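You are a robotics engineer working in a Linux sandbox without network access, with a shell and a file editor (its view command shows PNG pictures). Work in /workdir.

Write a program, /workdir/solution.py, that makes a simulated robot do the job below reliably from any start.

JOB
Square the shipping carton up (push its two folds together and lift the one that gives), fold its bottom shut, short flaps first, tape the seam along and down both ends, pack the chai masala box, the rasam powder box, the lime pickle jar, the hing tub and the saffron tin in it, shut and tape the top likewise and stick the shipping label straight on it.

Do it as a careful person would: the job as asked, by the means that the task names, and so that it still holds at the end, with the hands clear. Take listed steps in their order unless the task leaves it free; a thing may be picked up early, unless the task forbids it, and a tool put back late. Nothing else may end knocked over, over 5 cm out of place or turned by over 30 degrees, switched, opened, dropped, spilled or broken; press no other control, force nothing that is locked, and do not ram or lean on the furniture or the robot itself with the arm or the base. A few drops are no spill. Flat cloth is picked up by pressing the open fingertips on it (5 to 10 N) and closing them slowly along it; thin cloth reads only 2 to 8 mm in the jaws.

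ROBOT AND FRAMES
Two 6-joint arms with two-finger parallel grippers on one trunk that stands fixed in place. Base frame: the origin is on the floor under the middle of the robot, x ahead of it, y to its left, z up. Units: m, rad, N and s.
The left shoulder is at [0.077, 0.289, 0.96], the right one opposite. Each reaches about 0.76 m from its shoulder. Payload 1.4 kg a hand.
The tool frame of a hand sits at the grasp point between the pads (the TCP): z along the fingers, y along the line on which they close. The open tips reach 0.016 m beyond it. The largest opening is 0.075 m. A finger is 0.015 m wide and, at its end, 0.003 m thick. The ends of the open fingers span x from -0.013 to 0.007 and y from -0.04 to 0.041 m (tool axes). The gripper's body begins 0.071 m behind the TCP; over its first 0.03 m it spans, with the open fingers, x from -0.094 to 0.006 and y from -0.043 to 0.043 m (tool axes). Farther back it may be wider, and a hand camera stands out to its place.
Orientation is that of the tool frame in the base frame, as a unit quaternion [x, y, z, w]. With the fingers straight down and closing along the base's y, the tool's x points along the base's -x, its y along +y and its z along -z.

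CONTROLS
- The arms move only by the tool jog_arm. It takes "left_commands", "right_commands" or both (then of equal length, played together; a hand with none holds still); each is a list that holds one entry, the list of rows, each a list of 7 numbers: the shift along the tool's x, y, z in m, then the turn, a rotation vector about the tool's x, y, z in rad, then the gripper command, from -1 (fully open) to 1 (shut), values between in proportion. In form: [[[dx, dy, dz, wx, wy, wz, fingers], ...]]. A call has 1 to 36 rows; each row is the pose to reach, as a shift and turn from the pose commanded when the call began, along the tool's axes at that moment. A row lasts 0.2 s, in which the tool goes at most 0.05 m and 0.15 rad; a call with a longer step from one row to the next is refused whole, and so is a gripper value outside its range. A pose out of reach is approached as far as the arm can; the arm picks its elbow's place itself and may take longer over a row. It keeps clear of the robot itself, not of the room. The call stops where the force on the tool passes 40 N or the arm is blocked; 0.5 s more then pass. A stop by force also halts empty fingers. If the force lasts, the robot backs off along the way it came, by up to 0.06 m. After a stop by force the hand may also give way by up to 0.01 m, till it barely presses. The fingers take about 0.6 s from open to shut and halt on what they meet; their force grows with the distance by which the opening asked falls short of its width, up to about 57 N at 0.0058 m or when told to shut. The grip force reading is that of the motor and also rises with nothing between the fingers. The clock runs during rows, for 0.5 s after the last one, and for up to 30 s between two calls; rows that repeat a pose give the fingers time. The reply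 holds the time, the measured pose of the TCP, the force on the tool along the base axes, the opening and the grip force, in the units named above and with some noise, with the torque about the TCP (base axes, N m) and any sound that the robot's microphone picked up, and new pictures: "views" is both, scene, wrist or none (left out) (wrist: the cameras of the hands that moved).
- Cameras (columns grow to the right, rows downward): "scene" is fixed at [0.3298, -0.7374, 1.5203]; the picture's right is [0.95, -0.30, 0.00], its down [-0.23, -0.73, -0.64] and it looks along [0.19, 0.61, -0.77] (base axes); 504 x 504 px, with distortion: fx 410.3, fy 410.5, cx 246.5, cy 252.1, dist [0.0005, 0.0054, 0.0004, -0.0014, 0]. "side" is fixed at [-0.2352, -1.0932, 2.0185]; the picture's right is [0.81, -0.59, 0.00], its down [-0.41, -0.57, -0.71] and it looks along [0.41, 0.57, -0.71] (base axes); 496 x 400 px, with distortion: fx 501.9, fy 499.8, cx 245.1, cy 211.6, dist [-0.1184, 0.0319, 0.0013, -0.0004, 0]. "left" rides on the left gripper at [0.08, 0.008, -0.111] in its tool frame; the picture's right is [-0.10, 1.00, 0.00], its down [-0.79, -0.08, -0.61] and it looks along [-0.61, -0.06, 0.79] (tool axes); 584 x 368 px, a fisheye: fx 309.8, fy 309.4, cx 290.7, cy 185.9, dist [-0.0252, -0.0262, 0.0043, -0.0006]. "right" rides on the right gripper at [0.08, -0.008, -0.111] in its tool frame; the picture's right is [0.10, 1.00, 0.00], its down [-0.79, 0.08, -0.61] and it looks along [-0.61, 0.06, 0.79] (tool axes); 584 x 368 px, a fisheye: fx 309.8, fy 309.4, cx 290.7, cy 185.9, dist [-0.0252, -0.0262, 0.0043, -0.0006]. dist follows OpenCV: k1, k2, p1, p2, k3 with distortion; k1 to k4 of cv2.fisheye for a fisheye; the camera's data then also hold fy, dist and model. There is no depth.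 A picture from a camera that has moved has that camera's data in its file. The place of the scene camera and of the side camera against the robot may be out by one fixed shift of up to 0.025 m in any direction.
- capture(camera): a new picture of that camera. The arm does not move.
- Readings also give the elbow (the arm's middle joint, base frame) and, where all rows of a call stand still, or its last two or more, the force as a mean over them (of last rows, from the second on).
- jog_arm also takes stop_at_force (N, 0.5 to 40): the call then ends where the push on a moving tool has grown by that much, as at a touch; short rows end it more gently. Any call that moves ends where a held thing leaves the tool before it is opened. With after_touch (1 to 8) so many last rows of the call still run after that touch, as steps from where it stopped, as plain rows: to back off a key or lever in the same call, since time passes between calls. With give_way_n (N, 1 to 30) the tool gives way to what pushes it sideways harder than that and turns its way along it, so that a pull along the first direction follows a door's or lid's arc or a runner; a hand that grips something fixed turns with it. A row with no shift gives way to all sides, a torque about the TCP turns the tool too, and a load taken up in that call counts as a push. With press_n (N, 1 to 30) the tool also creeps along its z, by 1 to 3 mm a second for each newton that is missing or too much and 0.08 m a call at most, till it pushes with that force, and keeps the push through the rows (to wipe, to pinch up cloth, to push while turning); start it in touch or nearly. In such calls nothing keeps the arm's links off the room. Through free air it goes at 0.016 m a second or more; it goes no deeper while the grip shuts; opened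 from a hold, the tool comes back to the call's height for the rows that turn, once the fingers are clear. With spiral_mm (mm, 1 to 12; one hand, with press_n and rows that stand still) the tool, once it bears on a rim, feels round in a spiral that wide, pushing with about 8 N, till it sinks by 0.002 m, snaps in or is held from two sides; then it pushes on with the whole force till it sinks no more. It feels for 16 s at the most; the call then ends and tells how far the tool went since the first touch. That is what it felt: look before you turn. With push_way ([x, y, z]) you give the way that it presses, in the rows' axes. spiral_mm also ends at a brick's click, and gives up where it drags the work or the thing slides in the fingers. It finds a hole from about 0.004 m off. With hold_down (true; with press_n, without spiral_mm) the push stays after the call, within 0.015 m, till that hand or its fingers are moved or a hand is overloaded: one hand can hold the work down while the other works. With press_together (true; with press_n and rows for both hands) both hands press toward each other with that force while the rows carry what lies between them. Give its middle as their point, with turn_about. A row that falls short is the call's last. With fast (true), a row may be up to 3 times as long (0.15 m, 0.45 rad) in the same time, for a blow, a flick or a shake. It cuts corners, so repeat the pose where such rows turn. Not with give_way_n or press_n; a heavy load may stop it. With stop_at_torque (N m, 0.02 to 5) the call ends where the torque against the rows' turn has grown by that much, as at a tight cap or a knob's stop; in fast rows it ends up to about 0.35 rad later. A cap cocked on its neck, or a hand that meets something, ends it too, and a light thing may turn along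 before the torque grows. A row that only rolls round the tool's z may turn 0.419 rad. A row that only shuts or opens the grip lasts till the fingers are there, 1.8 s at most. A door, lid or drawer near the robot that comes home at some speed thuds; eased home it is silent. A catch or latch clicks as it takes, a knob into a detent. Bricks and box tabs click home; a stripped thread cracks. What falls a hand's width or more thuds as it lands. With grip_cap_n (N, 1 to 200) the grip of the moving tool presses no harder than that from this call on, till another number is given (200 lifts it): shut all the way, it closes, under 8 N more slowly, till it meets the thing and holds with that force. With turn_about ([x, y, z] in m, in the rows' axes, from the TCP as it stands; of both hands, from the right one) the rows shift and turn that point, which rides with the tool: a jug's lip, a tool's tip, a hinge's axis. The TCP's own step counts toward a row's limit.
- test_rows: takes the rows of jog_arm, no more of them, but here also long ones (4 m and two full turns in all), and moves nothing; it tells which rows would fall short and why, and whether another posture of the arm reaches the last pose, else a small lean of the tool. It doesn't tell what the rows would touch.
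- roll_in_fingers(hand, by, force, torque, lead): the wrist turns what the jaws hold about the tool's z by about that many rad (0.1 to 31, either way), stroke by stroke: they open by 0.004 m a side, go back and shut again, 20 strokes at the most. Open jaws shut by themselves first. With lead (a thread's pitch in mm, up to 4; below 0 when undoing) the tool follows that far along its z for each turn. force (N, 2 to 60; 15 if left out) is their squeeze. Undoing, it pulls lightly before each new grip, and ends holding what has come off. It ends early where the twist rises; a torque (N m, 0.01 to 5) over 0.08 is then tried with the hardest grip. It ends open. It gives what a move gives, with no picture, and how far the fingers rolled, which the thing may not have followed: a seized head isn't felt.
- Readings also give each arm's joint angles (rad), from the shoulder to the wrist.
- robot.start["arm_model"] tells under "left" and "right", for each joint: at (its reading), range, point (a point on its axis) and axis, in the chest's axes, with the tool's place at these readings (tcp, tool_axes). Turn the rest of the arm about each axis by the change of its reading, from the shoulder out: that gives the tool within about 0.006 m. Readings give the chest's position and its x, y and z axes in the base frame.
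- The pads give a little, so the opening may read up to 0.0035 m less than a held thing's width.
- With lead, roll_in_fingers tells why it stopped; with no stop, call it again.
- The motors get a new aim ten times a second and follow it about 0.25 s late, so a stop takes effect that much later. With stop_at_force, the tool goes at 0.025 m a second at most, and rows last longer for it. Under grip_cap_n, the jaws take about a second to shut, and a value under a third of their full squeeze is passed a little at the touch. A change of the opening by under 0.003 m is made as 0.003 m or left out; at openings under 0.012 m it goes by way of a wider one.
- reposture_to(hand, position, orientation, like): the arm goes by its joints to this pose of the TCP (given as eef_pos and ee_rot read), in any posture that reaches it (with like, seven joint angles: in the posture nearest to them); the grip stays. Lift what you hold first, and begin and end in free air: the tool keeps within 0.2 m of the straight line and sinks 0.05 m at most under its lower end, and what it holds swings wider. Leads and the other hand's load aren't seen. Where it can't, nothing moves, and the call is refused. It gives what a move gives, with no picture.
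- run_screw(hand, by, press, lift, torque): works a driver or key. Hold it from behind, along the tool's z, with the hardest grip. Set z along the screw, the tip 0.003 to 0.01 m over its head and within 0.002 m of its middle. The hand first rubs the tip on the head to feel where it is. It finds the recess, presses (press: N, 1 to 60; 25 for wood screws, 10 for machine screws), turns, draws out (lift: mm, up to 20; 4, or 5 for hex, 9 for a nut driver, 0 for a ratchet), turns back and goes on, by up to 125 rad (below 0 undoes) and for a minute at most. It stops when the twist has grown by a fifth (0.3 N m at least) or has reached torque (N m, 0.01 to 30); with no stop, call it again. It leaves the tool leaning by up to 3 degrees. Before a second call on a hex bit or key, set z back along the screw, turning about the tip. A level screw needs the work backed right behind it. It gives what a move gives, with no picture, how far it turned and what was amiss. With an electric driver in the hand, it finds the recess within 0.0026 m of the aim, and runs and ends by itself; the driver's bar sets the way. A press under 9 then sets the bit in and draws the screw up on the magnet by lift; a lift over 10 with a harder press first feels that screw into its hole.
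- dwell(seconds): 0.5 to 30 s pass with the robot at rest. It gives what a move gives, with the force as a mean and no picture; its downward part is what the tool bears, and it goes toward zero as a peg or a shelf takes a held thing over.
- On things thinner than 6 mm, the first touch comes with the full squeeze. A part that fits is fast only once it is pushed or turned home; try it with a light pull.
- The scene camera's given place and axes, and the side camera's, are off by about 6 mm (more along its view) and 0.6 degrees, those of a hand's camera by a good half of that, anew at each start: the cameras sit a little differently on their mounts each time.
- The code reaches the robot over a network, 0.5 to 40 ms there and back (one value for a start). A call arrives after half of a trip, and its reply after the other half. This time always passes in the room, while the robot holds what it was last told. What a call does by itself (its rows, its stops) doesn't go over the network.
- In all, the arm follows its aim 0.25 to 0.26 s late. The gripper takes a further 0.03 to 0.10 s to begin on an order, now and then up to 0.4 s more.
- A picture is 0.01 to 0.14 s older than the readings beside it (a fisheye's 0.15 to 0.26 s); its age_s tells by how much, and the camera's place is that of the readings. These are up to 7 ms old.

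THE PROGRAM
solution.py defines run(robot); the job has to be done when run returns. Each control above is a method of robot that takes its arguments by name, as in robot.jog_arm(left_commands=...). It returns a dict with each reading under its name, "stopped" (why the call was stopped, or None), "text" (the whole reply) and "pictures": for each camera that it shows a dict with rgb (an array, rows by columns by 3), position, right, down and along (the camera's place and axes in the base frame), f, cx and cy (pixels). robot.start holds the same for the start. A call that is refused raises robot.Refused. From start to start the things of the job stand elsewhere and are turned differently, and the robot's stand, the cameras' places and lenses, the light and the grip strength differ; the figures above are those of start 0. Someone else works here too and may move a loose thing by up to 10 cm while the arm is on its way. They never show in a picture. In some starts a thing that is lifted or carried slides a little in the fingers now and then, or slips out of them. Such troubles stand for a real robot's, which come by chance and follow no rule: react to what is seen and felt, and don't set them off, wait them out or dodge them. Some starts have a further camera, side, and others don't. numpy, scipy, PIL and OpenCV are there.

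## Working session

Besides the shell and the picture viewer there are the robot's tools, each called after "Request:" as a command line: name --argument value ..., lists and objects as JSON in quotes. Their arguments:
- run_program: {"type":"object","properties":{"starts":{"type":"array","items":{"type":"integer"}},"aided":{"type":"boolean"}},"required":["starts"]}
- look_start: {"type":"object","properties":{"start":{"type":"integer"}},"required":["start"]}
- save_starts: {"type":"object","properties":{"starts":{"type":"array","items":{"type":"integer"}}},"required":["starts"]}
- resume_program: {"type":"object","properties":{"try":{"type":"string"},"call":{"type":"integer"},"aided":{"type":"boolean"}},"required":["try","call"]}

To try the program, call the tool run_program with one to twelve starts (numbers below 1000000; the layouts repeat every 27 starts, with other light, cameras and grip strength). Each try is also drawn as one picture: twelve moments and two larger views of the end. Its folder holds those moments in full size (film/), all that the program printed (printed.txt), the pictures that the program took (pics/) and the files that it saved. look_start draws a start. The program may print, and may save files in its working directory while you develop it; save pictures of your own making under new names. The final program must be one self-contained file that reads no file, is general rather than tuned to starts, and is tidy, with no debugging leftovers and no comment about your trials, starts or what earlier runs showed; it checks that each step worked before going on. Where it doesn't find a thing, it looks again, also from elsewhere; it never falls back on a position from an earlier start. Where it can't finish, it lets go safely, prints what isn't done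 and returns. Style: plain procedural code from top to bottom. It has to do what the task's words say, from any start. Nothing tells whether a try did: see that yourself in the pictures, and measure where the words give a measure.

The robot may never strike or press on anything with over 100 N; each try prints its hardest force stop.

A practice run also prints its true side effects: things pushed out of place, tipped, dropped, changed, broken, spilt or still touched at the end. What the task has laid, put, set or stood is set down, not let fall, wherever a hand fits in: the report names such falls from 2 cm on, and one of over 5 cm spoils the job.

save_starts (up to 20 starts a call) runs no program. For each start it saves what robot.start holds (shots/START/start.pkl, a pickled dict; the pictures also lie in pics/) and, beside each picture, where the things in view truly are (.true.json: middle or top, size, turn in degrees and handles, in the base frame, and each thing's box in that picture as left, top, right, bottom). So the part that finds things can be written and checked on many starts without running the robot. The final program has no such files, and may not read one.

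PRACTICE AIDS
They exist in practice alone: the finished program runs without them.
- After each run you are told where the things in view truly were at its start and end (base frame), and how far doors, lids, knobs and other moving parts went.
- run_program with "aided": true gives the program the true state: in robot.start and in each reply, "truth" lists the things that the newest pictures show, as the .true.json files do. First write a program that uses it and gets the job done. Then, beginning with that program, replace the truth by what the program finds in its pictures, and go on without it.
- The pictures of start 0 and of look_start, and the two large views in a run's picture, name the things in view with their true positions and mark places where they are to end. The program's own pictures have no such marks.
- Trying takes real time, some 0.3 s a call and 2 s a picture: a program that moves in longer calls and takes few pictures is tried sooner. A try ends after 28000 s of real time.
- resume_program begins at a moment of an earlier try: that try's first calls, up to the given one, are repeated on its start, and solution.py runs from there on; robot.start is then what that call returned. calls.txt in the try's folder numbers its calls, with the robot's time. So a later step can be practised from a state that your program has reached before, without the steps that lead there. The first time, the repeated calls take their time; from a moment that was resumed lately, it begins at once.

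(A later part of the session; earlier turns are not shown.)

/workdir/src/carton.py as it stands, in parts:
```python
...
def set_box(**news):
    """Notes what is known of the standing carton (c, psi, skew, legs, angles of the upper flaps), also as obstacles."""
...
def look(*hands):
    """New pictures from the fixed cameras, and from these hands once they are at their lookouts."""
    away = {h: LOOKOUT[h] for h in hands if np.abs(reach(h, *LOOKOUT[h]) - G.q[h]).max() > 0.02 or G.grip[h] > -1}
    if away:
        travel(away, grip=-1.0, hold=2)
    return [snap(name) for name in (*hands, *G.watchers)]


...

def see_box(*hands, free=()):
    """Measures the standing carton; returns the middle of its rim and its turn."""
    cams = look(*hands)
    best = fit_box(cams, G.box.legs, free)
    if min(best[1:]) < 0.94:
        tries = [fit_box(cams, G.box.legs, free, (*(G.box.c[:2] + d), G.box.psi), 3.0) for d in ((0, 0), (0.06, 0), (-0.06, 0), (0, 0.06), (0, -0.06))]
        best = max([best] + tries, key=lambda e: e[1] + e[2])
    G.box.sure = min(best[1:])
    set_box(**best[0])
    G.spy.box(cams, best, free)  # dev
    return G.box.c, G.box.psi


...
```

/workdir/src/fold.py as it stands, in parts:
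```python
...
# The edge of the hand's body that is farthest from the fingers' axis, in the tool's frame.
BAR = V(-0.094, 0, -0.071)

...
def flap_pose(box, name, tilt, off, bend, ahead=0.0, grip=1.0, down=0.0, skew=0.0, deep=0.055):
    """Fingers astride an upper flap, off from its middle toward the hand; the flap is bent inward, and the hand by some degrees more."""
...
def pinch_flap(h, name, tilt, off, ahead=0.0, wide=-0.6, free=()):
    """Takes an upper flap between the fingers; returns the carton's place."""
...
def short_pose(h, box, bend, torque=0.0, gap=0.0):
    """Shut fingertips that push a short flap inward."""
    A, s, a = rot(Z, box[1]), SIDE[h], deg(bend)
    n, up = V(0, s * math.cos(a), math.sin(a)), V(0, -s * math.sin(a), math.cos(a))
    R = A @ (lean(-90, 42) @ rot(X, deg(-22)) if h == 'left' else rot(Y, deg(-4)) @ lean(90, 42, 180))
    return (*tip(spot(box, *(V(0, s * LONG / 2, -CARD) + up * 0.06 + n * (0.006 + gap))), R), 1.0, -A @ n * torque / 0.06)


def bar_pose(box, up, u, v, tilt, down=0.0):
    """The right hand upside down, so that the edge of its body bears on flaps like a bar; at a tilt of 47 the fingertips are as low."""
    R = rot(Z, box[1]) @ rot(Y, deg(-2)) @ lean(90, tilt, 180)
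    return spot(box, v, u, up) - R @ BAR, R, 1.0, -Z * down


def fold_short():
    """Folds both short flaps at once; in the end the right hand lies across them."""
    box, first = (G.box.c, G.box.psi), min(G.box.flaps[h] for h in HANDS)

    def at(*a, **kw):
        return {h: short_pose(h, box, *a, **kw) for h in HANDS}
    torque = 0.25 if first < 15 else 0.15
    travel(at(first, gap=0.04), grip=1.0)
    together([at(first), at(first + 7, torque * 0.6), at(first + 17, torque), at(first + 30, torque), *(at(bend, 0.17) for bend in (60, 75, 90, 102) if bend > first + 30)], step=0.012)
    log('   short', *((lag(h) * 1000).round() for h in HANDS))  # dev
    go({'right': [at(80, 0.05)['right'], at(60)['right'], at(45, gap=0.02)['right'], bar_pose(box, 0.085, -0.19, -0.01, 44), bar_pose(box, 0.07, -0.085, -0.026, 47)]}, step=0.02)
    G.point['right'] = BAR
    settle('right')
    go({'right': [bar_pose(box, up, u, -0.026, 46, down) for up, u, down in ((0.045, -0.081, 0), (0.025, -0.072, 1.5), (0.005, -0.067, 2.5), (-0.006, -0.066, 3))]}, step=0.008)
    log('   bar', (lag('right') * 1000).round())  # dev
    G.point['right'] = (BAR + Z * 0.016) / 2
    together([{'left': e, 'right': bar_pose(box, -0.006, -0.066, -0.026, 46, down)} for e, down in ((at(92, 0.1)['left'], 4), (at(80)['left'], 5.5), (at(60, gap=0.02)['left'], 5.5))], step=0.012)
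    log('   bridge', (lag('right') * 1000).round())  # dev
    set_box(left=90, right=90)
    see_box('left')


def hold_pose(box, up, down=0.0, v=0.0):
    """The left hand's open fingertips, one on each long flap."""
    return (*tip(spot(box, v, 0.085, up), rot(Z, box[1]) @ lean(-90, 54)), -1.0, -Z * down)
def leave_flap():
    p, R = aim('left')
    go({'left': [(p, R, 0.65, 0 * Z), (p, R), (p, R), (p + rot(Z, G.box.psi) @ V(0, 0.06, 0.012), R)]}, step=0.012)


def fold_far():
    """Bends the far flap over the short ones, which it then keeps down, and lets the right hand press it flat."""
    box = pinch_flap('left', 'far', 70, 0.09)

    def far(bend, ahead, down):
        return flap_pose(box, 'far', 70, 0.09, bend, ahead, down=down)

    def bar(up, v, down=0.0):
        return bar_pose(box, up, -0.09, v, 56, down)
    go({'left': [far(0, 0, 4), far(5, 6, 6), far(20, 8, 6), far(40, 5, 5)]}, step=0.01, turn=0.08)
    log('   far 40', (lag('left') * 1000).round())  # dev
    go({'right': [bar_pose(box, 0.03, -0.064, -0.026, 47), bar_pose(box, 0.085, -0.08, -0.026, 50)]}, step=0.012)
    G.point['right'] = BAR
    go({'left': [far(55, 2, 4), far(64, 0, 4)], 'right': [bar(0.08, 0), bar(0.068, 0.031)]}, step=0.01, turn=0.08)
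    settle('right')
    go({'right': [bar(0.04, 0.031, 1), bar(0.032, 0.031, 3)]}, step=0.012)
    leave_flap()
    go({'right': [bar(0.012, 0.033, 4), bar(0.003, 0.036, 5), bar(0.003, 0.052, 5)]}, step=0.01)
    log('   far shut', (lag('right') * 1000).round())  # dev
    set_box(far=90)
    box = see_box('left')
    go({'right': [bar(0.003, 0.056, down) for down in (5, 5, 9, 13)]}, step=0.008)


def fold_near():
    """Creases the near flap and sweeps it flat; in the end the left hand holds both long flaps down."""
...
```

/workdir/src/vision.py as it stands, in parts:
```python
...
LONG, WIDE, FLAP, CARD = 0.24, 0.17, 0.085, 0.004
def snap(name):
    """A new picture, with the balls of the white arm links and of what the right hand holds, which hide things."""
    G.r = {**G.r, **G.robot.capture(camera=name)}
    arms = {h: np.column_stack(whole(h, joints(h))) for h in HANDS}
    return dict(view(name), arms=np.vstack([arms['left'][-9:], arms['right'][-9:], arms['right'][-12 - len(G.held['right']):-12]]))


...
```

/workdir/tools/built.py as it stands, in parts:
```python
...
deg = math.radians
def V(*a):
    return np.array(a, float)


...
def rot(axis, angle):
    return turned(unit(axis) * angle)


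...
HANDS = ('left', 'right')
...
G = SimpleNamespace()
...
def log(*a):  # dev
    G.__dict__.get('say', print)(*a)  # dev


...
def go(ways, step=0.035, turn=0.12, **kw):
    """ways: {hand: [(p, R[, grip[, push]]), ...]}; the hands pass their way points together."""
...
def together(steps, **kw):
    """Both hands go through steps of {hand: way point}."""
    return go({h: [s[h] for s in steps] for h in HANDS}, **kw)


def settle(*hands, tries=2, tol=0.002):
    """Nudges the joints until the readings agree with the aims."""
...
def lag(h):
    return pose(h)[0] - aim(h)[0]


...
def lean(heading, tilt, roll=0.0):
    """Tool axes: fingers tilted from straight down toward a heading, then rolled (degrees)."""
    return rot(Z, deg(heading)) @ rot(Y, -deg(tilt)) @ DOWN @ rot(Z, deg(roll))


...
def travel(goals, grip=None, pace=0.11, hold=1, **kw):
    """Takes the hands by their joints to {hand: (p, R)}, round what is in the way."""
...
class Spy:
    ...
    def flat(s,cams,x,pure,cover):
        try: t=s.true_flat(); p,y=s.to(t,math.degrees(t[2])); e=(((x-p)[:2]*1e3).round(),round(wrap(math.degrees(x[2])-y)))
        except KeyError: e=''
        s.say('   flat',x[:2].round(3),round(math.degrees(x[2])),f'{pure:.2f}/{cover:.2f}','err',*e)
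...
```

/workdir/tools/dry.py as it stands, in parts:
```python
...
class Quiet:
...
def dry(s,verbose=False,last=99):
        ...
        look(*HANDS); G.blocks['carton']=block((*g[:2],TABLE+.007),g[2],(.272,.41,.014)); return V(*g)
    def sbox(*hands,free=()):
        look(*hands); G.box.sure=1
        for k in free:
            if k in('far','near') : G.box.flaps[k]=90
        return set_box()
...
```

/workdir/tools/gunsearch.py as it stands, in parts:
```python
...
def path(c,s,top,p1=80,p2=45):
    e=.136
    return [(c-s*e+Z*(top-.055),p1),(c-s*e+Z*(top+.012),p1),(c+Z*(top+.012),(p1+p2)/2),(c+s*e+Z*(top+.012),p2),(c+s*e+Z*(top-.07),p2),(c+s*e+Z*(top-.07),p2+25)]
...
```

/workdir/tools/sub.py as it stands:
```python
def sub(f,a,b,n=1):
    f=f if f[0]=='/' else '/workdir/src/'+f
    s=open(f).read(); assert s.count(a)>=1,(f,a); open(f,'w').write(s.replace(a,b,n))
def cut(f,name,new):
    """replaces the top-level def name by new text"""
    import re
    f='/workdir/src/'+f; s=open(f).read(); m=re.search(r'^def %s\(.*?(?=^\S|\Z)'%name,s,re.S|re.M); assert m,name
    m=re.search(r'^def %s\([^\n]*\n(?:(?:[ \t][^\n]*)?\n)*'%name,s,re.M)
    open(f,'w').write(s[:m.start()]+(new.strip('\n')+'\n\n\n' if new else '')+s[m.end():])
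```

```bash
cd /workdir && python3 - <<'E'
import sys; sys.path.insert(0,'tools')
from sub import *
sub('fold.py',"BAR = V(-0.094, 0, -0.071)","BAR = V(-0.104, 0, -0.063)")
sub('fold.py',"at a tilt of 47 the","at a tilt of 41 the")
sub('fold.py',"lean(-90, 42) @ rot(X, deg(-22))","lean(-90, 52) @ rot(X, deg(-8))")
sub('fold.py',"V(0, s * LONG / 2, -CARD) + up * 0.06 + n * (0.006 + gap))), R), 1.0, -A @ n * torque / 0.06)","V(0.007, s * LONG / 2, -CARD) + up * 0.057 + n * (0.006 + gap))), R), 1.0, -A @ n * torque / 0.057)")
cut('fold.py','fold_short','''def fold_short():
    """Folds both short flaps at once; in the end the right hand lies across them."""
    box, first = (G.box.c, G.box.psi), min(G.box.flaps[h] for h in HANDS)

    def at(*a, **kw):
        return {h: short_pose(h, box, *a, **kw) for h in HANDS}

    def bar(up, u, down=0.0):
        return bar_pose(box, up, u, -0.024, 42, down)
    torque = 0.25 if first < 15 else 0.15
    travel(at(first, gap=0.04), grip=1.0)
    together([at(first), at(first + 7, torque * 0.6), at(first + 17, torque), at(first + 30, torque), *(at(bend, 0.16) for bend in (60, 75, 90, 100) if bend > first + 30)], step=0.012)
    log('   short', *((lag(h) * 1000).round() for h in HANDS))  # dev
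    go({'right': [at(80, 0.05)['right'], at(60)['right'], at(45, gap=0.02)['right'], bar(0.085, -0.19), bar(0.072, -0.08)]}, step=0.02)
    G.point['right'] = BAR
    settle('right')
    go({'right': [bar(0.047, -0.077), bar(0.025, -0.069, 1.5), bar(0.005, -0.064, 2.5), bar(-0.007, -0.063, 3)]}, step=0.008)
    log('   bar', (lag('right') * 1000).round())  # dev
    G.point['right'] = (BAR + Z * 0.016) / 2
    together([{'left': e['left'], 'right': bar(-0.007, -0.063, down)} for e, down in ((at(92, 0.1), 4), (at(80), 5.5), (at(60, gap=0.02), 5.5))], step=0.012)
    log('   bridge', (lag('right') * 1000).round())  # dev
    set_box(left=90, right=90)
    see_box('left')
''')
cut('fold.py','fold_far','''def fold_far():
    """Bends the far flap over the short ones, which it then keeps down, and lets the right hand press it flat."""
    held = box = pinch_flap('left', 'far', 70, 0.09)

    def far(bend, ahead, down):
        return flap_pose(held, 'far', 70, 0.09, bend, ahead, down=down)

    def bar(up, v, down=0.0):
        return bar_pose(box, up, -0.085, v, 54, down)
    go({'left': [far(0, 0, 4), far(5, 6, 6), far(20, 8, 6), far(40, 5, 5)]}, step=0.01, turn=0.08)
    log('   far 40', (lag('left') * 1000).round())  # dev
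    go({'right': [bar_pose(box, 0.03, -0.063, -0.024, 42), bar_pose(box, 0.085, -0.075, -0.024, 46)]}, step=0.012)
    G.point['right'] = BAR
    go({'left': [far(55, 2, 4), far(64, 0, 4)], 'right': [bar(0.085, 0), bar(0.07, 0.05)]}, step=0.01, turn=0.08)
    set_box(far=64)
    box = see_box(close=('right',))
    go({'right': [bar(0.055, 0.061)]}, step=0.012)
    settle('right')
    go({'right': [bar(0.035, 0.061, 1), bar(0.028, 0.06, 3)]}, step=0.012)
    leave_flap()
    go({'right': [bar(0.012, 0.057, 5), bar(0.002, 0.056, 7), bar(0.002, 0.056, 10), bar(0.002, 0.056, 13)]}, step=0.008)
    log('   far shut', (lag('right') * 1000).round())  # dev
    set_box(far=90)
    see_box('left', close=('right',))
''')
sub('carton.py','''def see_box(*hands, free=()):
    """Measures the standing carton; returns the middle of its rim and its turn."""
    cams = look(*hands)
''','''def see_box(*hands, free=(), close=()):
    """Measures the standing carton, also with hands that stay close to it; returns the middle of its rim and its turn."""
    cams = look(*hands) + [snap(h) for h in close]
''')
sub('/workdir/tools/dry.py','def sbox(*hands,free=()):','def sbox(*hands,free=(),close=()):')
E
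python3 tools/build.py "last=3,watch=(3,),src='082_start5',first=3";  LAST=3 GG=.012 python3 tools/dry.py 5 2>&1 | head -1; cat src/vision.py
```

```text
5 [ 0.47 -0.2 ] [ 0.44 -0.14] 216s |  | eased 3:fold_short/r=5
from space import *
from scipy.ndimage import map_coordinates
from scipy.optimize import least_squares

LONG, WIDE, FLAP, CARD = 0.24, 0.17, 0.085, 0.004


def snap(name):
    """A new picture, with the balls of the white arm links and of what the right hand holds, which hide things."""
    G.r = {**G.r, **G.robot.capture(camera=name)}
    arms = {h: np.column_stack(whole(h, joints(h))) for h in HANDS}
    return dict(view(name), arms=np.vstack([arms['left'][-9:], arms['right'][-9:], arms['right'][-12 - len(G.held['right']):-12]]))


def unhidden(cam):
    """One where a picture is not covered by the arms, else zero."""
    mask = np.ones(cam['rgb'].shape[:2], np.float32)
    for ball in cam.get('arms', ()):
        ray = ball[:3] - cam['p']
        if ray @ cam['R'][:, 2] > ball[3] + 0.03:
            rim = drum(0, 0, ball[3] * 1.1, 0, 0) @ frame(ray, cam['R'][:, 1]).T
            cv2.fillConvexPoly(mask, cv2.convexHull(np.clip(project(cam, ball[:3] + rim), -3e3, 3e3).astype(np.int32)), 0)
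    return mask


def cuboid(x0, x1, y0, y1, z0, z1):
    return np.array([(x, y, z) for x in (x0, x1) for y in (y0, y1) for z in (z0, z1)])


def drum(x, y, r, z0, z1):
    return np.array([(x + r * math.cos(a), y + r * math.sin(a), z) for a in np.arange(16) * math.pi / 8 for z in (z0, z1)])


def learn_cast(cam):
    """The camera's colour cast, taken from the grey table top."""
    P = np.array([[x, y, TABLE] for x in np.arange(0.34, 0.8, 0.01) for y in np.arange(-0.7, 0.36, 0.01)])
    px = project(cam, P)
    im = cv2.GaussianBlur(cam['rgb'].astype(np.float32), (0, 0), 1.5)
    px = px[in_view(cam, px, 5)].astype(int)
    c = np.log(im[px[:, 1], px[:, 0]] + 4)
    d = np.stack([c[:, 0] - c[:, 1], c[:, 2] - c[:, 1]], 1)[(c[:, 1] > math.log(80)) & (c[:, 1] < math.log(195))]
    d = d[(d[:, 0] - d[:, 1] < 0.33) & (np.abs(d) < 0.25).all(1)]
    m = np.median(d, 0)
    m = np.median(d[np.abs(d - m).max(1) < 0.05], 0)
    G.cast[cam['name']] = np.exp(-V(m[0], 0, m[1])).astype(np.float32)


def in_view(cam, px, border):
    H, W = cam['rgb'].shape[:2]
    return (px[..., 0] > border) & (px[..., 0] < W - 1 - border) & (px[..., 1] > border) & (px[..., 1] < H - 1 - border)


def brown(cam):
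    """Adds white-balanced colour maps to a view; returns red minus blue, which is about zero on the table."""
    if 'brown' not in cam:
        im = cv2.GaussianBlur(cam['rgb'].astype(np.float32), (0, 0), 0.7) * G.cast[cam['name']]
        lg = np.log(im + 4)
        cam.update(im=im, brown=im[..., 0] - im[..., 2], rb=lg[..., 0] - lg[..., 2], rg=lg[..., 0] - lg[..., 1])
    return cam['brown']


def is_card(rb, rg):
    return (rb > 0.32) & (rb < 0.9) & (rg > 0.09) & (rg < 0.36) & (rg < 0.62 * rb)


def sample(img, px):
    return map_coordinates(img, [px[..., 1], px[..., 0]], order=1, mode='nearest')


def flat_edges(m=(0.136, 0.132, 0.003, 0.003)):
    """Outline of the flat carton's upper face: points, edge directions, outward directions (x to the top, y to the left fold)."""
    lo, sh, g1, g2 = m
    def z(y):
        return 0.0139 - max(0.0, y - 0.035) * 0.035
    segs = []
    for s in (-1, 1):
        segs += [((s * lo, -0.205 + g1), (s * lo, 0.035 - g1), s * X), ((s * sh, 0.035 + g2), (s * sh, 0.205 - g2), s * X),
                 ((s * 0.053, -0.205 + g1), (s * lo, -0.205 + g1), -Y), ((s * 0.05, 0.205 - g2), (s * sh, 0.205 - g2), Y)]
    segs += [((-0.049, -0.205), (0.049, -0.205), -Y), ((-0.045, 0.205), (0.045, 0.205), Y)]
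    P, D, N = [], [], []
    for (a, b, n), k in zip(segs, [14, 10, 6, 6] * 2 + [6, 6]):
        a, b = V(*a, z(a[1])), V(*b, z(b[1]))
        for t in (np.arange(k) + 0.5) / k:
            P.append(a + (b - a) * t)
            D.append(unit(b - a))
            N.append(n)
    return np.array(P), np.array(D), np.array(N)


def find_edges(cam, P, D, N, reach):
    """Searches across each projected edge for the step from card to something else."""
    f = brown(cam)
    px = project(cam, P)
    t = project(cam, P + D * 0.002) - px
    n = np.stack([t[:, 1], -t[:, 0]], 1) / (np.linalg.norm(t, axis=1, keepdims=True) + 1e-9)
    n *= np.sign(((project(cam, P + N * 0.002) - px) * n).sum(1) + 1e-12)[:, None]
    s = np.arange(-reach - 4, reach + 4.01, 0.5)
    Q = px[:, None] + n[:, None] * s[None, :, None]
    v = sample(f, Q)
    g = v[:, :-4] - v[:, 4:]
    k = np.arange(8, len(s) - 8)
    inner, outer = Q[:, k - 6], Q[:, k + 8]
    rb, rg = sample(cam['rb'], inner), sample(cam['rg'], inner)
    card = is_card(rb, rg)
    score = g[:, k - 2] * card * (1 - 0.4 * np.abs(s[k]) / (reach + 1))
    best = score.argmax(1)
    i, j = np.arange(len(P)), k[best] - 2
    a, b, c = g[i, j - 1], g[i, j], g[i, j + 1]
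    off = s[k[best]] + 0.25 * np.clip((a - c) / np.minimum(a - 2 * b + c, -1e-6), -2, 2)
    hit = px + n * off[:, None]
    inside = sample(f, hit - n * 3)
    far = sample(cam['im'][..., 1], hit + n * 7)
    ok = (score[i, best] > 0.2 * inside) & (inside > 18) & (far > 0.42 * sample(cam['im'][..., 1], hit - n * 3))
    ok &= in_view(cam, hit, 4) & (((P - cam['p']) @ cam['R'][:, 2]) > 0.02)
    return ok, hit, n


def ground(x0, x1, y0, y1, z, cell):
    xs, ys = np.arange(x0, x1, cell), np.arange(y0, y1, cell)
    return np.stack([*np.meshgrid(xs, ys, indexing='ij'), np.full((len(xs), len(ys)), z)], -1)


def find_flat(cams):
    """Place (x, y, turn) of the flat carton from whole pictures, or None."""
    P = ground(0.1, 0.95, -0.7, 0.3, TABLE + 0.012, 0.005)
    vote = np.zeros(P.shape[:2], np.float32)
    for cam in cams:
        brown(cam)
        px = project(cam, P)
        rb, rg, g = sample(cam['rb'], px), sample(cam['rg'], px), sample(cam['im'][..., 1], px)
        vote += in_view(cam, px, 2) * (g > 60) * (is_card(rb, rg) * 1.0 - (np.abs(rb) < 0.15) * (g < 200))
    k = np.arange(-56, 57) * 0.005
    a, b = np.meshgrid(k, k, indexing='ij')
    best = (0, None)
    for t in np.radians(np.arange(-90, 90, 2)):
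        u, v = np.abs(a * math.cos(t) + b * math.sin(t)), np.abs(b * math.cos(t) - a * math.sin(t))
        inner, outer = (u < 0.134) & (v < 0.204), (u < 0.164) & (v < 0.234)
        score = cv2.filter2D(vote, -1, (inner * 2.0 - outer).astype(np.float32) / outer.sum(), borderType=cv2.BORDER_CONSTANT)
        i = np.unravel_index(score.argmax(), score.shape)
        if score[i] > best[0]:
            best = (score[i], V(*P[i][:2], t))
    return best[1] if best[0] > 0.35 * len(cams) else None


def slot_side(cam, flat):
    """Positive if the dark slots between the flaps lie on the side where the model has them."""
    def dark(y):
        P = np.array([[[s * u, y + d, 0.012] for d in np.arange(-0.014, 0.0141, 0.001)] for s in (-1, 1) for u in np.linspace(0.062, 0.122, 7)])
        px = project(cam, V(*flat[:2], TABLE) + P @ rot(Z, flat[2]).T)
        g, ok = sample(cam['im'][..., 1], px), is_card(sample(cam['rb'], px), sample(cam['rg'], px)) & in_view(cam, px, 2)
        return ((1 - g.min(1) / np.median(g, 1)) * (ok[:, 0] & ok[:, -1])).sum()
    return dark(0.035) - dark(-0.035)


def nudged(cam, x):
    return dict(cam, p=cam['p'] + x[:3], R=turned(x[3:6]) @ cam['R'])


def sight_flat(cam, flat, reaches=(36, 28, 18, 10, 5, 3)):
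    """The camera's place in the flat carton's frame, with the root of its information matrix, or None."""
    brown(cam)
    P, D, N = flat_edges()
    A = rot(Z, flat[2])
    cam, x = dict(cam, p=A.T @ (cam['p'] - V(*flat[:2], TABLE)), R=A.T @ cam['R']), np.zeros(6)
    for reach in reaches:
        ok, hit, n = find_edges(nudged(cam, x), P, D, N, reach)
        if ok.sum() < 25:
            return None
        fit = least_squares(lambda x: np.r_[((project(nudged(cam, x), P[ok]) - hit[ok]) * n[ok]).sum(1), x * reach / V(.2, .2, .2, 1, 1, 1)],
                            x, loss='cauchy', f_scale=max(0.4, reach / 8), max_nfev=12)
        x = fit.x
    good = np.abs(fit.fun[:-6]) < 1.0
    if good.sum() < 40 or good.mean() < 0.75:
        return None
    cam = nudged(cam, x)
    keep = np.nonzero(ok)[0][good]
    J = np.stack([((project(nudged(cam, e * 1e-5), P[keep]) - project(cam, P[keep])) * n[keep]).sum(1) / 1e-5 for e in np.eye(6)], 1)
    cov = np.linalg.inv(J.T @ J + np.eye(6)) * 1.5 ** 2 + np.diag(V(.0008, .0008, .0008, .002, .002, .002) ** 2)
    return cam['p'], cam['R'], np.linalg.cholesky(np.linalg.inv(cov)).T


def finger_tip(cams):
    """Picture place of the shut fingertips; only the gripper is dark in all of a hand's pictures."""
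    g = np.percentile([c['rgb'][110:200, 250:335].astype(np.float32).mean(2) for c in cams], 70, axis=0)
    g = cv2.resize(g, None, fx=4, fy=4, interpolation=cv2.INTER_LINEAR)
    body = g < (np.median(g[300:, 140:200]) + np.median(g[:60])) / 2
    n, lab = cv2.connectedComponents(body.astype(np.uint8))
    body = lab == np.bincount(lab[-1][lab[-1] > 0]).argmax()
    top = int(np.argmax(body.sum(1) >= 16))
    return V(250 + (np.nonzero(body[top + 6:top + 18])[1].mean() + 0.5) / 4 - 0.5, 110 + top / 4 - 0.5)


def adjust(shots, tips, flat):
    """Fits both arms' unknowns and the carton's place to the hand cameras' sightings of the flat carton."""
    def misfit(x):
        A, c = rot(Z, x[46]), V(x[44], x[45], TABLE)
        out = []
        for i, h in enumerate(HANDS):
            arm = x[22 * i:22 * i + 22]
            sag_of = np.r_[0, arm[6:10], 0]
            for s in shots:
                if s['name'] == h and s['seen']:
                    p, R = eye(h, *place_of(h, s['q'] + arm[:6] + sag_of * s['weight'] - BACKLASH * s['way'], arm), arm)
                    out.append(s['seen'][2] @ np.r_[A.T @ (p - c) - s['seen'][0], cv2.Rodrigues(A.T @ R @ s['seen'][1].T)[0].ravel()])
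            p, R = eye(h, np.zeros(3), np.eye(3), arm)
            out.append((project(dict(tips[h][0], p=p, R=R), V(0.0055, 0, 0.016)) - tips[h][1]) / 1.0)
            out.append((arm - ARM_MEAN) / ARM_SPREAD)
            out.append((place_of(h, usual[h] + arm[:6] + sag_of * load[h], arm)[0] - fk(h, usual[h])[0]) / 0.005)
        return np.concatenate(out)
    usual = {h: ik(h, root(h) * V(1, 0.5, 0) + V(0.36, 0, 0.85), lean(0, 15))[0] for h in HANDS}
    load = {h: weight(h, usual[h]) for h in HANDS}
    for s in shots:
        s['weight'] = weight(s['name'], s['q'])
    fit = least_squares(misfit, np.r_[G.arm['left'], G.arm['right'], flat], loss='soft_l1', f_scale=2.0, x_scale=np.r_[ARM_SPREAD, ARM_SPREAD, .01, .01, .02], max_nfev=10)
    G.arm = {'left': fit.x[:22], 'right': fit.x[22:44]}
    for s in shots:
        s['p'], s['R'] = eye(s['name'], *place_of(s['name'], s['q'] + unseen(s['name'], s['q'], s['way'], G.arm[s['name']])))
    return fit.x[44:], math.sqrt((fit.fun ** 2).mean())
```

Request:
resume_program --try "082_start5" --call 111 --aided true

```text
start 5: the program ran to its end; ended at 310 s after 58 calls; force stops 0; side effects: order carton back bottom is still touched; order carton front bottom is still touched; picture: runs/084_start5/film.png
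truly, at the start (base frame, m): shipping carton middle [0.478, -0.105, 0.742], turned -90.0 degrees; chai masala box middle [0.479, 0.19, 0.777], turned -68.0 degrees; shipping carton inside top [0.433, -0.105, 0.828], turned -90.0 degrees; rasam powder box middle [0.333, 0.112, 0.777], turned 81.0 degrees; lime pickle jar middle [0.588, 0.282, 0.775], turned -138.0 degrees; hing tub middle [0.658, 0.027, 0.771], turned -71.0 degrees; saffron tin middle [0.469, 0.352, 0.758], turned 96.0 degrees; shipping label middle [0.603, 0.14, 0.815], turned -90.0 degrees; shipping carton left bottom flap middle [0.388, -0.07, 0.749], turned to 0.0 degrees (shut 90.0, open 0.0); shipping carton front bottom flap middle [0.384, -0.105, 0.742], turned to 0.0 degrees (shut 90.0, open 0.0); shipping carton left wall middle [0.478, -0.07, 0.749], turned to 2.0 degrees (shut 90.0, open 0.0); shipping carton back bottom flap middle [0.384, -0.275, 0.752], turned to 0.0 degrees (shut 90.0, open 0.0); shipping carton right bottom flap middle [0.388, -0.31, 0.745], turned to -0.0 degrees (shut 90.0, open 0.0); shipping carton back wall middle [0.478, -0.275, 0.752], turned to 178.0 degrees (shut 90.0, open 0.0); label feeder middle [0.629, 0.14, 0.777], turned -90.0 degrees; shipping carton left top flap middle [0.568, -0.07, 0.749], turned to 0.0 degrees (shut 90.0, open 0.0)
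truly, at the end (base frame, m): shipping carton middle [0.358, -0.14, 0.876], turned -89.0 degrees; chai masala box middle [0.479, 0.19, 0.777], turned -68.0 degrees; shipping carton inside top [0.445, -0.138, 0.921], turned -89.0 degrees; rasam powder box middle [0.332, 0.16, 0.777], turned 63.0 degrees; lime pickle jar middle [0.588, 0.282, 0.775], turned -138.0 degrees; hing tub middle [0.376, 0.251, 0.771], turned -122.0 degrees; saffron tin middle [0.469, 0.352, 0.758], turned 96.0 degrees; shipping label middle [0.603, 0.14, 0.815], turned -90.0 degrees; shipping carton left bottom flap middle [0.444, -0.059, 0.923], turned to 89.7 degrees (shut 90.0, open 0.0); shipping carton left wall middle [0.442, -0.015, 0.876], turned to 90.3 degrees (shut 90.0, open 0.0); shipping carton front bottom flap middle [0.402, -0.139, 0.929], turned to 87.6 degrees (shut 90.0, open 0.0); shipping carton back bottom flap middle [0.489, -0.136, 0.927], turned to 90.0 degrees (shut 90.0, open 0.0); shipping carton back wall middle [0.532, -0.134, 0.876], turned to 89.7 degrees (shut 90.0, open 0.0); shipping carton left top flap middle [0.442, -0.015, 0.786], turned to -0.0 degrees (shut 90.0, open 0.0); shipping carton right bottom flap middle [0.447, -0.216, 0.923], turned to 89.7 degrees (shut 90.0, open 0.0); shipping carton front top flap middle [0.358, -0.14, 0.783], turned to -0.2 degrees (shut 90.0, open 0.0)
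truly, parts that move: shipping carton left bottom flap turns from 90 (shut) to 0 (open) degrees: 0 at the start, 0 to 107.2 on the way, 89.7 at the end; shipping carton front bottom flap turns from 90 (shut) to 0 (open) degrees: 0 at the start, -1.5 to 87.6 on the way, 87.6 at the end; shipping carton left wall turns from 90 (shut) to 0 (open) degrees: 2 at the start, 2 to 91.2 on the way, 90.3 at the end; shipping carton back bottom flap turns from 90 (shut) to 0 (open) degrees: 0 at the start, -6.5 to 90.3 on the way, 90 at the end; shipping carton right bottom flap turns from 90 (shut) to 0 (open) degrees: -0 at the start, -0 to 101.6 on the way, 89.7 at the end; shipping carton back wall turns from 90 (shut) to 0 (open) degrees: 178 at the start, 88.8 to 178 on the way, 89.7 at the end; shipping carton left top flap turns from 90 (shut) to 0 (open) degrees: 0 at the start, 0 to 0 on the way, -0 at the end; shipping carton right wall turns from 90 (shut) to 0 (open) degrees: 72.8 at the start, 72.3 to 91.2 on the way, 90.3 at the end
```

```bash
cd /workdir; cat runs/084_start5/log.txt | cut -c1-190 | sed -n '13,80p'
```

```text
[128 229s]    box [ 0.445 -0.142] 1 skew=-3 left=23 1.00/0.98 err [ 2. -0.] -1 | backB=-6 leftB=24 leftW=87 rightB=25
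[129 235s]      ~ backB=-6 leftB=24 leftW=87 rightB=25 [0.356, -0.144, 0.876] yaw -88
[130 239s]      ~ backB=-6 leftB=106 rightB=95 [0.358, -0.146, 0.876] yaw -88
[130 239s]    short [ 3. -2. -6.] [ 5. -2.  6.]
[131 242s]      ~ backB=-6 leftB=106 rightB=48 [0.359, -0.145, 0.876] yaw -88
[133 244s]      ~ backB=-6 leftB=107 rightB=48 [0.359, -0.145, 0.876] yaw -88
[134 247s]      ~ backB=-6 leftB=107 rightB=98 [0.359, -0.145, 0.876] yaw -88
[134 247s]    bar [ 5. -1. -1.]
[135 249s]      ~ backB=-6 leftB=97 rightB=101 [0.358, -0.145, 0.876] yaw -88
[135 249s]    bridge [ 4. -1. -6.]
[139 253s]    box [ 0.446 -0.143] 2 1.00/0.97 err [ 1. -1.] -1 | backB=-6 leftB=97 rightB=101
[140 257s]      ~ backB=-6 leftB=98 rightB=101 [0.358, -0.145, 0.876] yaw -88
[141 260s]      ~ backB=-4 leftB=98 rightB=102 [0.359, -0.144, 0.876] yaw -88
[141 260s]    pinch far 0.0027 59.3 [  2.  -1. -11.]
[142 263s]      ~ backB=43 leftB=98 rightB=102 [0.358, -0.144, 0.876] yaw -87
[142 263s]    far 40 [  4.   1. -13.]
[143 265s]      ~ backB=44 leftB=86 rightB=87 [0.358, -0.144, 0.876] yaw -87
[144 268s]      ~ backB=64 leftB=88 rightB=88 [0.354, -0.141, 0.876] yaw -88
[147 268s]    box [ 0.438 -0.137] 2 0.99/0.97 err [-3. -1.] 0 | backB=64 leftB=88 rightB=88
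[151 272s]      ~ backB=65 leftB=88 rightB=88 [0.354, -0.141, 0.876] yaw -88
[153 277s]      ~  [0.354, -0.141, 0.876] yaw -88
[153 277s]    far shut [ 0.  0. -4.]
[158 281s]    box [ 0.44  -0.133] 1 0.99/0.97 err [-1.  2.] -1 | 
[160 288s]      ~  [0.355, -0.141, 0.876] yaw -88
[160 288s]    pinch near 0.0027 59.2 [ 1. -3. -8.]
[161 293s]      ~ frontB=40 [0.358, -0.141, 0.876] yaw -88
[162 295s]      ~ frontB=28 [0.358, -0.14, 0.876] yaw -89
[164 302s]      ~ frontB=81 [0.358, -0.14, 0.876] yaw -89
[164 302s]    held [-13.  -4.   1.]
[165 304s]      ~ frontB=84 [0.358, -0.14, 0.876] yaw -89
[166 310s]      ~ frontB=88 [0.358, -0.14, 0.876] yaw -89
[169 310s]    box [ 0.444 -0.135] 3 0.99/0.98 err [-1. -0.] 2 | frontB=88
[169 310s] == ckpt 4 call 169 13:18:33 cpu 2
```

```bash
cd /workdir; python3 tools/build.py "last=10,watch=(4,5,7,8),src='084_start5',first=4"; cat src/handling.py
```

```text
from scene import *

# The tape gun's frame: x to its nose, y to the top of its roll, z up as it lies.
ROLLER = V(0.1415, -0.0505, 0)
GUN_BALLS = np.array([(x, -0.019, 0, 0.017) for x in (-0.14, -0.11, -0.08, -0.05, -0.02)] +
                     [(0.039 + 0.028 * math.cos(a), 0.008 + 0.028 * math.sin(a), z, 0.026) for a in np.arange(6) * math.pi / 3 for z in (-0.006, 0.006)] +
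                     [(0.1415, -0.0505, z, 0.012) for z in (-0.018, 0, 0.018)] + [(0.105, -0.03, z, 0.018) for z in (-0.012, 0.012)])


def grip_for(width):
    return max(-1.0, 1 - width / 0.0375)


def unload(h):
    G.load[h], G.point[h], G.held[h] = None, Z * 0.016, np.zeros((0, 4))


def good_pose(name, x, turn, tilt, back=0.0):
    """The left hand's pose for holding one of the goods near its top, or backed off from there."""
    R = lean(turn, tilt)
    return placed(x, Z * (GOODS[name][2] - 0.012)) + unit(Z - R[:, 2] / 2) * back, R


def grasps(name, x, tilts, narrow=False):
    """Ways to take one of the goods at x, the easiest first: (merit, heading, tilt, width)."""
    a, b, _, is_round, _ = GOODS[name]
    ways = [(t, a) for t in range(-150, 91, 15)] if is_round else [(math.degrees(x[2]) + 90 * k, (b, a)[k % 2]) for k in range(0, 4, 2 if narrow else 1)]
    rated = [(merit('left', [good_pose(name, x, turn, tilt, back) for back in (0, 0.055)], ('table',), (name,), min(0.075, width + 0.022))
              - 1e-4 * i - 2e-5 * abs((turn - heading('left', x) + 180) % 360 - 180), turn, tilt, width) for turn, width in ways for i, tilt in enumerate(tilts)]
    return sorted((e for e in rated if e[0] > 0), reverse=True)


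def good_balls(name, R, turn):
    a, b, high, _, _ = GOODS[name]
    r = min(b, high) / 2
    return np.array([(*(V(x * math.cos(turn), x * math.sin(turn), z - high + 0.012) @ R), b / 2) for x in ((b - a) / 2, (a - b) / 2) for z in (r, high - r)])


def pick(name, choose):
    """Takes one of the goods by the grasp that choose(place) gives; returns that grasp, or None where it gives none."""
    for _ in range(6):
        x = G.at[name]
        grasp = choose(x)
        if grasp is None:
            return None
        _, turn, tilt, width = grasp
        travel({'left': good_pose(name, x, turn, tilt, 0.055)}, grip=grip_for(width + 0.024))
        settle('left')
        seen = find_good([snap(n) for n in ('left', *G.watchers)], name, (x[0] - 0.02, x[0] + 0.02, x[1] - 0.02, x[1] + 0.02))
        if seen is None or np.linalg.norm((seen - x)[:2]) > 0.02:
            find(name)
            continue
        twist = 0.0 if GOODS[name][3] else (seen[2] - x[2] + math.pi / 2) % math.pi - math.pi / 2
        note(name, V(*seen[:2], x[2] + twist))
        G.spy.thing(name)  # dev
        if abs(twist) > deg(20):
            continue
        x, turn = G.at[name], turn + math.degrees(twist)
        go({'left': [good_pose(name, x, turn, tilt, back) for back in (0.045, 0)]}, step=0.012)
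        settle('left')
        if lag('left')[2] < 0.008:
            fingers('left', 1.0, grip_cap_n=25)
            go({'left': [(aim('left')[0] + Z * 0.02, aim('left')[1])]}, step=0.012)
            log('   gripped', name, G.r['left_width'], width)  # dev
            if abs(G.r['left_width'] - width + 0.001) < 0.005:
                del G.blocks[name]
                G.held['left'], G.load['left'] = good_balls(name, lean(turn, tilt), x[2]), (0.1, np.zeros(3))
                G.carried = (name, x[2] - deg(turn), tilt, width)
                return G.carried
            go({'left': [good_pose(name, x, turn, tilt)]}, step=0.012)
        fingers('left', grip_for(width + 0.024), grip_cap_n=200)
        go({'left': [good_pose(name, x, turn, tilt, 0.06)]}, step=0.02)
        find(name)
    raise Trouble(f'the {name} could not be picked up')


def put(way, out):
    """Carries what the left hand holds along a way that ends where it is to stand, lets go and leaves by another."""
    name, twist, _, width = G.carried
    travel({'left': way[0]})
    settle('left')
    go({'left': way[1:-1] + [(way[-1][0] + Z * 0.012, way[-1][1])]}, step=0.015)
    settle('left')
    go({'left': [(way[-1][0] - Z * 0.003, way[-1][1])] * 2}, step=0.006)
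    kept = G.r['left_width'] > width - 0.008
    log('   put', name, G.r['left_width'], (lag('left') * 1000).round())  # dev
    unload('left')
    G.carried = None
    fingers('left', grip_for(width + 0.012), grip_cap_n=200)
    go({'left': [(way[-1][0] + Z * 0.025, way[-1][1])] + out}, step=0.02)
    y = way[-1][1][:, 1]
    note(name, V(*way[-1][0][:2], math.atan2(-y[0], y[1]) + twist))
    return kept


def in_the_way(place, high, margin):
    """Whether a thing at some place would be near the room that the work on the carton needs."""
    return gaps(G.needed[:, :3], G.needed[:, 3], [block((*place[:2], TABLE + high / 2), 0, (0.05, 0.05, high))]).min(initial=1) < margin


def free_places(name):
    """Places on the left of the table, clear of the work, where one of the goods could stand; the roomiest first."""
    P = ground(G.table[0] + 0.045, 0.64, 0.1, min(G.table[1] - 0.045, 0.36), TABLE + 0.03, 0.02).reshape(-1, 3)
    gap = gaps(P, 0.03, [b for n, b in G.blocks.items() if n not in ('table', name)])
    order = np.argsort(0.05 * np.linalg.norm(P[:, :2] - (0.45, 0.26), axis=1) - np.minimum(gap, 0.06))
    return [P[i, :2] for i in order if gap[i] > 0.015 and not in_the_way(P[i], GOODS[name][2], 0.016)]


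def park(name, tilts=()):
    """Sets one of the goods aside, where it can later be taken with one of some tilts. Returns whether there was a way."""
    def choose(x):
        for grasp in grasps(name, x, (20, 10, 30, 0, 40, 50, 56, 61, 66))[:6]:
            for place in free_places(name)[:25]:
                for turn in heading('left', place) + V(0, -30, 30, -60, 60, -90, 90):
                    G.aside = (V(*place, x[2] + deg(turn - grasp[1])), turn)
                    poses = [good_pose(name, G.aside[0], turn, grasp[2], back) for back in (0, 0.055)]
                    if merit('left', poses, ('table',), (name,), grasp[3] + 0.02) > 0.01 and (not tilts or grasps(name, G.aside[0], tilts, True)):
                        return grasp
        return None
    if not pick(name, choose):
        return False
    p, R = good_pose(name, *G.aside, G.carried[2])
    if not put([(p + Z * 0.04, R), (p, R)], [good_pose(name, *G.aside, G.carried[2], 0.06)]):
        find(name)
    return True


def gun_grasp(tilt, flipped):
    """The right hand's pose on the handle in the gun's frame; flipped, its camera is toward the nose."""
    return V(-0.052, -0.019, -0.003), rot(Y, -deg(tilt)) @ DOWN @ rot(Z, math.pi * flipped)


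WORK_GRASP = gun_grasp(30, True)


def on_gun(x, grasp, up=0.0):
    return placed(x, grasp[0] + Z * (0.029 + up)), rot(Z, x[2]) @ grasp[1]


def gun_ease(x, grasp):
    return merit('right', [on_gun(x, grasp, up) for up in (0, 0.07)], ('table',), ('gun', 'handle', 'carton'), 0.05)


def carry_gun(grasp):
    p, R = G.grasp = grasp
    G.load['right'], G.point['right'] = (0.36, R.T @ (V(0.02, -0.005, 0) - p)), R.T @ (ROLLER - p)
    G.held['right'] = np.column_stack([(GUN_BALLS[:, :3] - p) @ R, GUN_BALLS[:, 3]])


def take_gun(choose):
    """Takes the gun by the grasp that choose(place) gives; returns whether it gave one."""
    for _ in range(6):
        x = G.at['gun']
        grasp = choose(x)
        if grasp is None:
            return False
        travel({'right': on_gun(x, grasp, 0.07)}, grip=-0.4)
        settle('right')
        seen, pure, full = match([snap(n) for n in ('right', *G.watchers)], gun_shape, x, (0.006, 0.006, 0.06), 0.03)
        log('   gun at hover', (seen - x).round(3), pure, full)  # dev
        if pure < 0.8 or full < 0.4 or np.linalg.norm((seen - x) * (1, 1, 0.1)) > 0.025:
            find('gun')
            continue
        note('gun', seen)
        G.spy.thing('gun')  # dev
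        go({'right': [on_gun(seen, grasp, up) for up in (0.05, 0)]}, step=0.015)
        settle('right')
        if lag('right')[2] < 0.008:
            fingers('right', 1.0)
            log('   gripped gun', G.r['right_width'], G.r['right_grasp_force'])  # dev
            if abs(G.r['right_width'] - 0.0215) < 0.004:
                del G.blocks['gun'], G.blocks['handle']
                carry_gun(grasp)
                go({'right': [on_gun(seen, grasp, 0.03)] * 2}, step=0.01)
                return True
            fingers('right', -0.4)
        go({'right': [on_gun(seen, grasp, 0.07)]})
        find('gun')
    raise Trouble('the tape gun could not be picked up')


def lay_gun(x):
    travel({'right': on_gun(x, G.grasp, 0.03)}, pace=0.08)
    settle('right')
    go({'right': [on_gun(x, G.grasp, 0.004)]}, step=0.01)
    unload('right')
    go({'right': [on_gun(x, G.grasp)] * 2})
    fingers('right', -0.4)
    go({'right': [on_gun(x, G.grasp, 0.07)]})
    note('gun', x)
    G.spy.thing('gun')  # dev


def move_gun(goal):
    """Lays the gun elsewhere; returns where it was."""
    def choose(x):
        ways = [gun_grasp(tilt, flipped) for flipped in (False, True) for tilt in (15, 25, 5, 35, 45)]
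        return max(ways, key=lambda g: min(gun_ease(x, g), gun_ease(goal, g)))
    take_gun(choose)
    was = G.at['gun']
    lay_gun(goal)
    return was


def fetch_gun():
    """Takes the gun as it is held for taping."""
    for _ in range(3):
        if take_gun(lambda x: WORK_GRASP if gun_ease(x, WORK_GRASP) > 0 else None):
            return
        move_gun(G.rack)
    raise Trouble('the tape gun lies out of reach')
```

Request:
resume_program --try "084_start5" --call 169 --aided true

```text
start 5: the program ran to its end; ended at 404 s after 55 calls; force stops 0; side effects: order carton back bottom is still touched; order gun is still touched; picture: runs/085_start5/film.png
truly, at the start (base frame, m): shipping carton middle [0.478, -0.105, 0.742], turned -90.0 degrees; chai masala box middle [0.479, 0.19, 0.777], turned -68.0 degrees; shipping carton inside top [0.433, -0.105, 0.828], turned -90.0 degrees; rasam powder box middle [0.333, 0.112, 0.777], turned 81.0 degrees; lime pickle jar middle [0.588, 0.282, 0.775], turned -138.0 degrees; hing tub middle [0.658, 0.027, 0.771], turned -71.0 degrees; saffron tin middle [0.469, 0.352, 0.758], turned 96.0 degrees; shipping label middle [0.603, 0.14, 0.815], turned -90.0 degrees; shipping carton left bottom flap middle [0.388, -0.07, 0.749], turned to 0.0 degrees (shut 90.0, open 0.0); shipping carton front bottom flap middle [0.384, -0.105, 0.742], turned to 0.0 degrees (shut 90.0, open 0.0); shipping carton left wall middle [0.478, -0.07, 0.749], turned to 2.0 degrees (shut 90.0, open 0.0); shipping carton back bottom flap middle [0.384, -0.275, 0.752], turned to 0.0 degrees (shut 90.0, open 0.0); shipping carton right bottom flap middle [0.388, -0.31, 0.745], turned to -0.0 degrees (shut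 90.0, open 0.0); shipping carton back wall middle [0.478, -0.275, 0.752], turned to 178.0 degrees (shut 90.0, open 0.0); label feeder middle [0.629, 0.14, 0.777], turned -90.0 degrees; shipping carton left top flap middle [0.568, -0.07, 0.749], turned to 0.0 degrees (shut 90.0, open 0.0)
truly, at the end (base frame, m): shipping carton middle [0.391, -0.212, 0.876], turned -35.0 degrees; chai masala box middle [0.479, 0.19, 0.777], turned -68.0 degrees; shipping carton inside top [0.441, -0.142, 0.921], turned -35.0 degrees; rasam powder box middle [0.332, 0.16, 0.777], turned 63.0 degrees; lime pickle jar middle [0.588, 0.282, 0.775], turned -138.0 degrees; hing tub middle [0.376, 0.251, 0.771], turned -122.0 degrees; saffron tin middle [0.469, 0.352, 0.758], turned 96.0 degrees; shipping label middle [0.603, 0.14, 0.815], turned -90.0 degrees; shipping carton back wall middle [0.491, -0.07, 0.876], turned to 89.8 degrees (shut 90.0, open 0.0); shipping carton back bottom flap middle [0.466, -0.106, 0.927], turned to 90.2 degrees (shut 90.0, open 0.0); red tape gun middle [0.584, -0.257, 1.013], turned -71.0 degrees; shipping carton left bottom flap middle [0.377, -0.096, 0.923], turned to 89.9 degrees (shut 90.0, open 0.0); shipping carton front bottom flap middle [0.416, -0.177, 0.927], turned to 90.0 degrees (shut 90.0, open 0.0); shipping carton left wall middle [0.342, -0.071, 0.876], turned to 90.2 degrees (shut 90.0, open 0.0); shipping carton back top flap middle [0.491, -0.071, 0.783], turned to 0.3 degrees (shut 90.0, open 0.0); shipping carton right bottom flap middle [0.505, -0.187, 0.923], turned to 89.9 degrees (shut 90.0, open 0.0)
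truly, parts that move: shipping carton left bottom flap turns from 90 (shut) to 0 (open) degrees: 0 at the start, 0 to 107.2 on the way, 89.9 at the end; shipping carton front bottom flap turns from 90 (shut) to 0 (open) degrees: 0 at the start, -1.5 to 90.3 on the way, 90 at the end; shipping carton left wall turns from 90 (shut) to 0 (open) degrees: 2 at the start, 2 to 91.2 on the way, 90.2 at the end; shipping carton back bottom flap turns from 90 (shut) to 0 (open) degrees: 0 at the start, -6.5 to 90.3 on the way, 90.2 at the end; shipping carton right bottom flap turns from 90 (shut) to 0 (open) degrees: -0 at the start, -0 to 101.6 on the way, 89.9 at the end; shipping carton back wall turns from 90 (shut) to 0 (open) degrees: 178 at the start, 88.8 to 178 on the way, 89.8 at the end; shipping carton left top flap turns from 90 (shut) to 0 (open) degrees: 0 at the start, 0 to 0 on the way, -0 at the end; shipping carton right wall turns from 90 (shut) to 0 (open) degrees: 72.8 at the start, 72.3 to 91.2 on the way, 90.2 at the end
```

```bash
cd /workdir; cat runs/085_start5/log.txt | cut -c1-170
```

```text
[169 310s] == 4 taping the bottom
[170 317s]      ~  [0.358, -0.14, 0.876] yaw -89
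[176 321s]    gun at hover [-0.003 -0.     0.018] 0.9916 0.8483
[176 321s]      err gun [-3.  0.] 0 tilt 0
[180 326s]    gripped gun 0.0219 58.4
[184 337s]      gun tack true-model vuz [-3.  2. -5.] tilt 89 90 roller [  9. -99.  51.]
[185 340s]    >> heard: rip, rip
[185 340s]      gun tack pressed true-model vuz [-3.  1. -2.] tilt 89 90 roller [ 15. -76.  16.]
[186 343s]    >> heard: rip, rip
[187 346s]    >> heard: snap
[192 352s]    box [ 0.445 -0.133] 1 far=92 near=88 1.00/0.98 err [-1.  2.] 0 | 
[194 358s]      ~  [0.358, -0.136, 0.876] yaw -89
[195 362s]      ~  [0.392, -0.211, 0.876] yaw -35
[195 362s]    short of [ 2. -1.  1.] [ 5.  1. -1.]
[196 364s]      ~  [0.392, -0.212, 0.876] yaw -35
[200 368s]    box [ 0.444 -0.139] 54 1.00/0.98 err [ 1. -0.] -1 | 
[206 375s]    box [ 0.442 -0.144] 59 1.00/0.99 err [-1. -5.] 3 | 
[209 379s]      gun strip true-model vuz [-3.  3. -5.] tilt 88 90 roller [   7. -153.  -47.]
[218 393s]      ~  [0.391, -0.212, 0.876] yaw -35
[224 404s] TROUBLE the tape would not stick on an end of the carton
```

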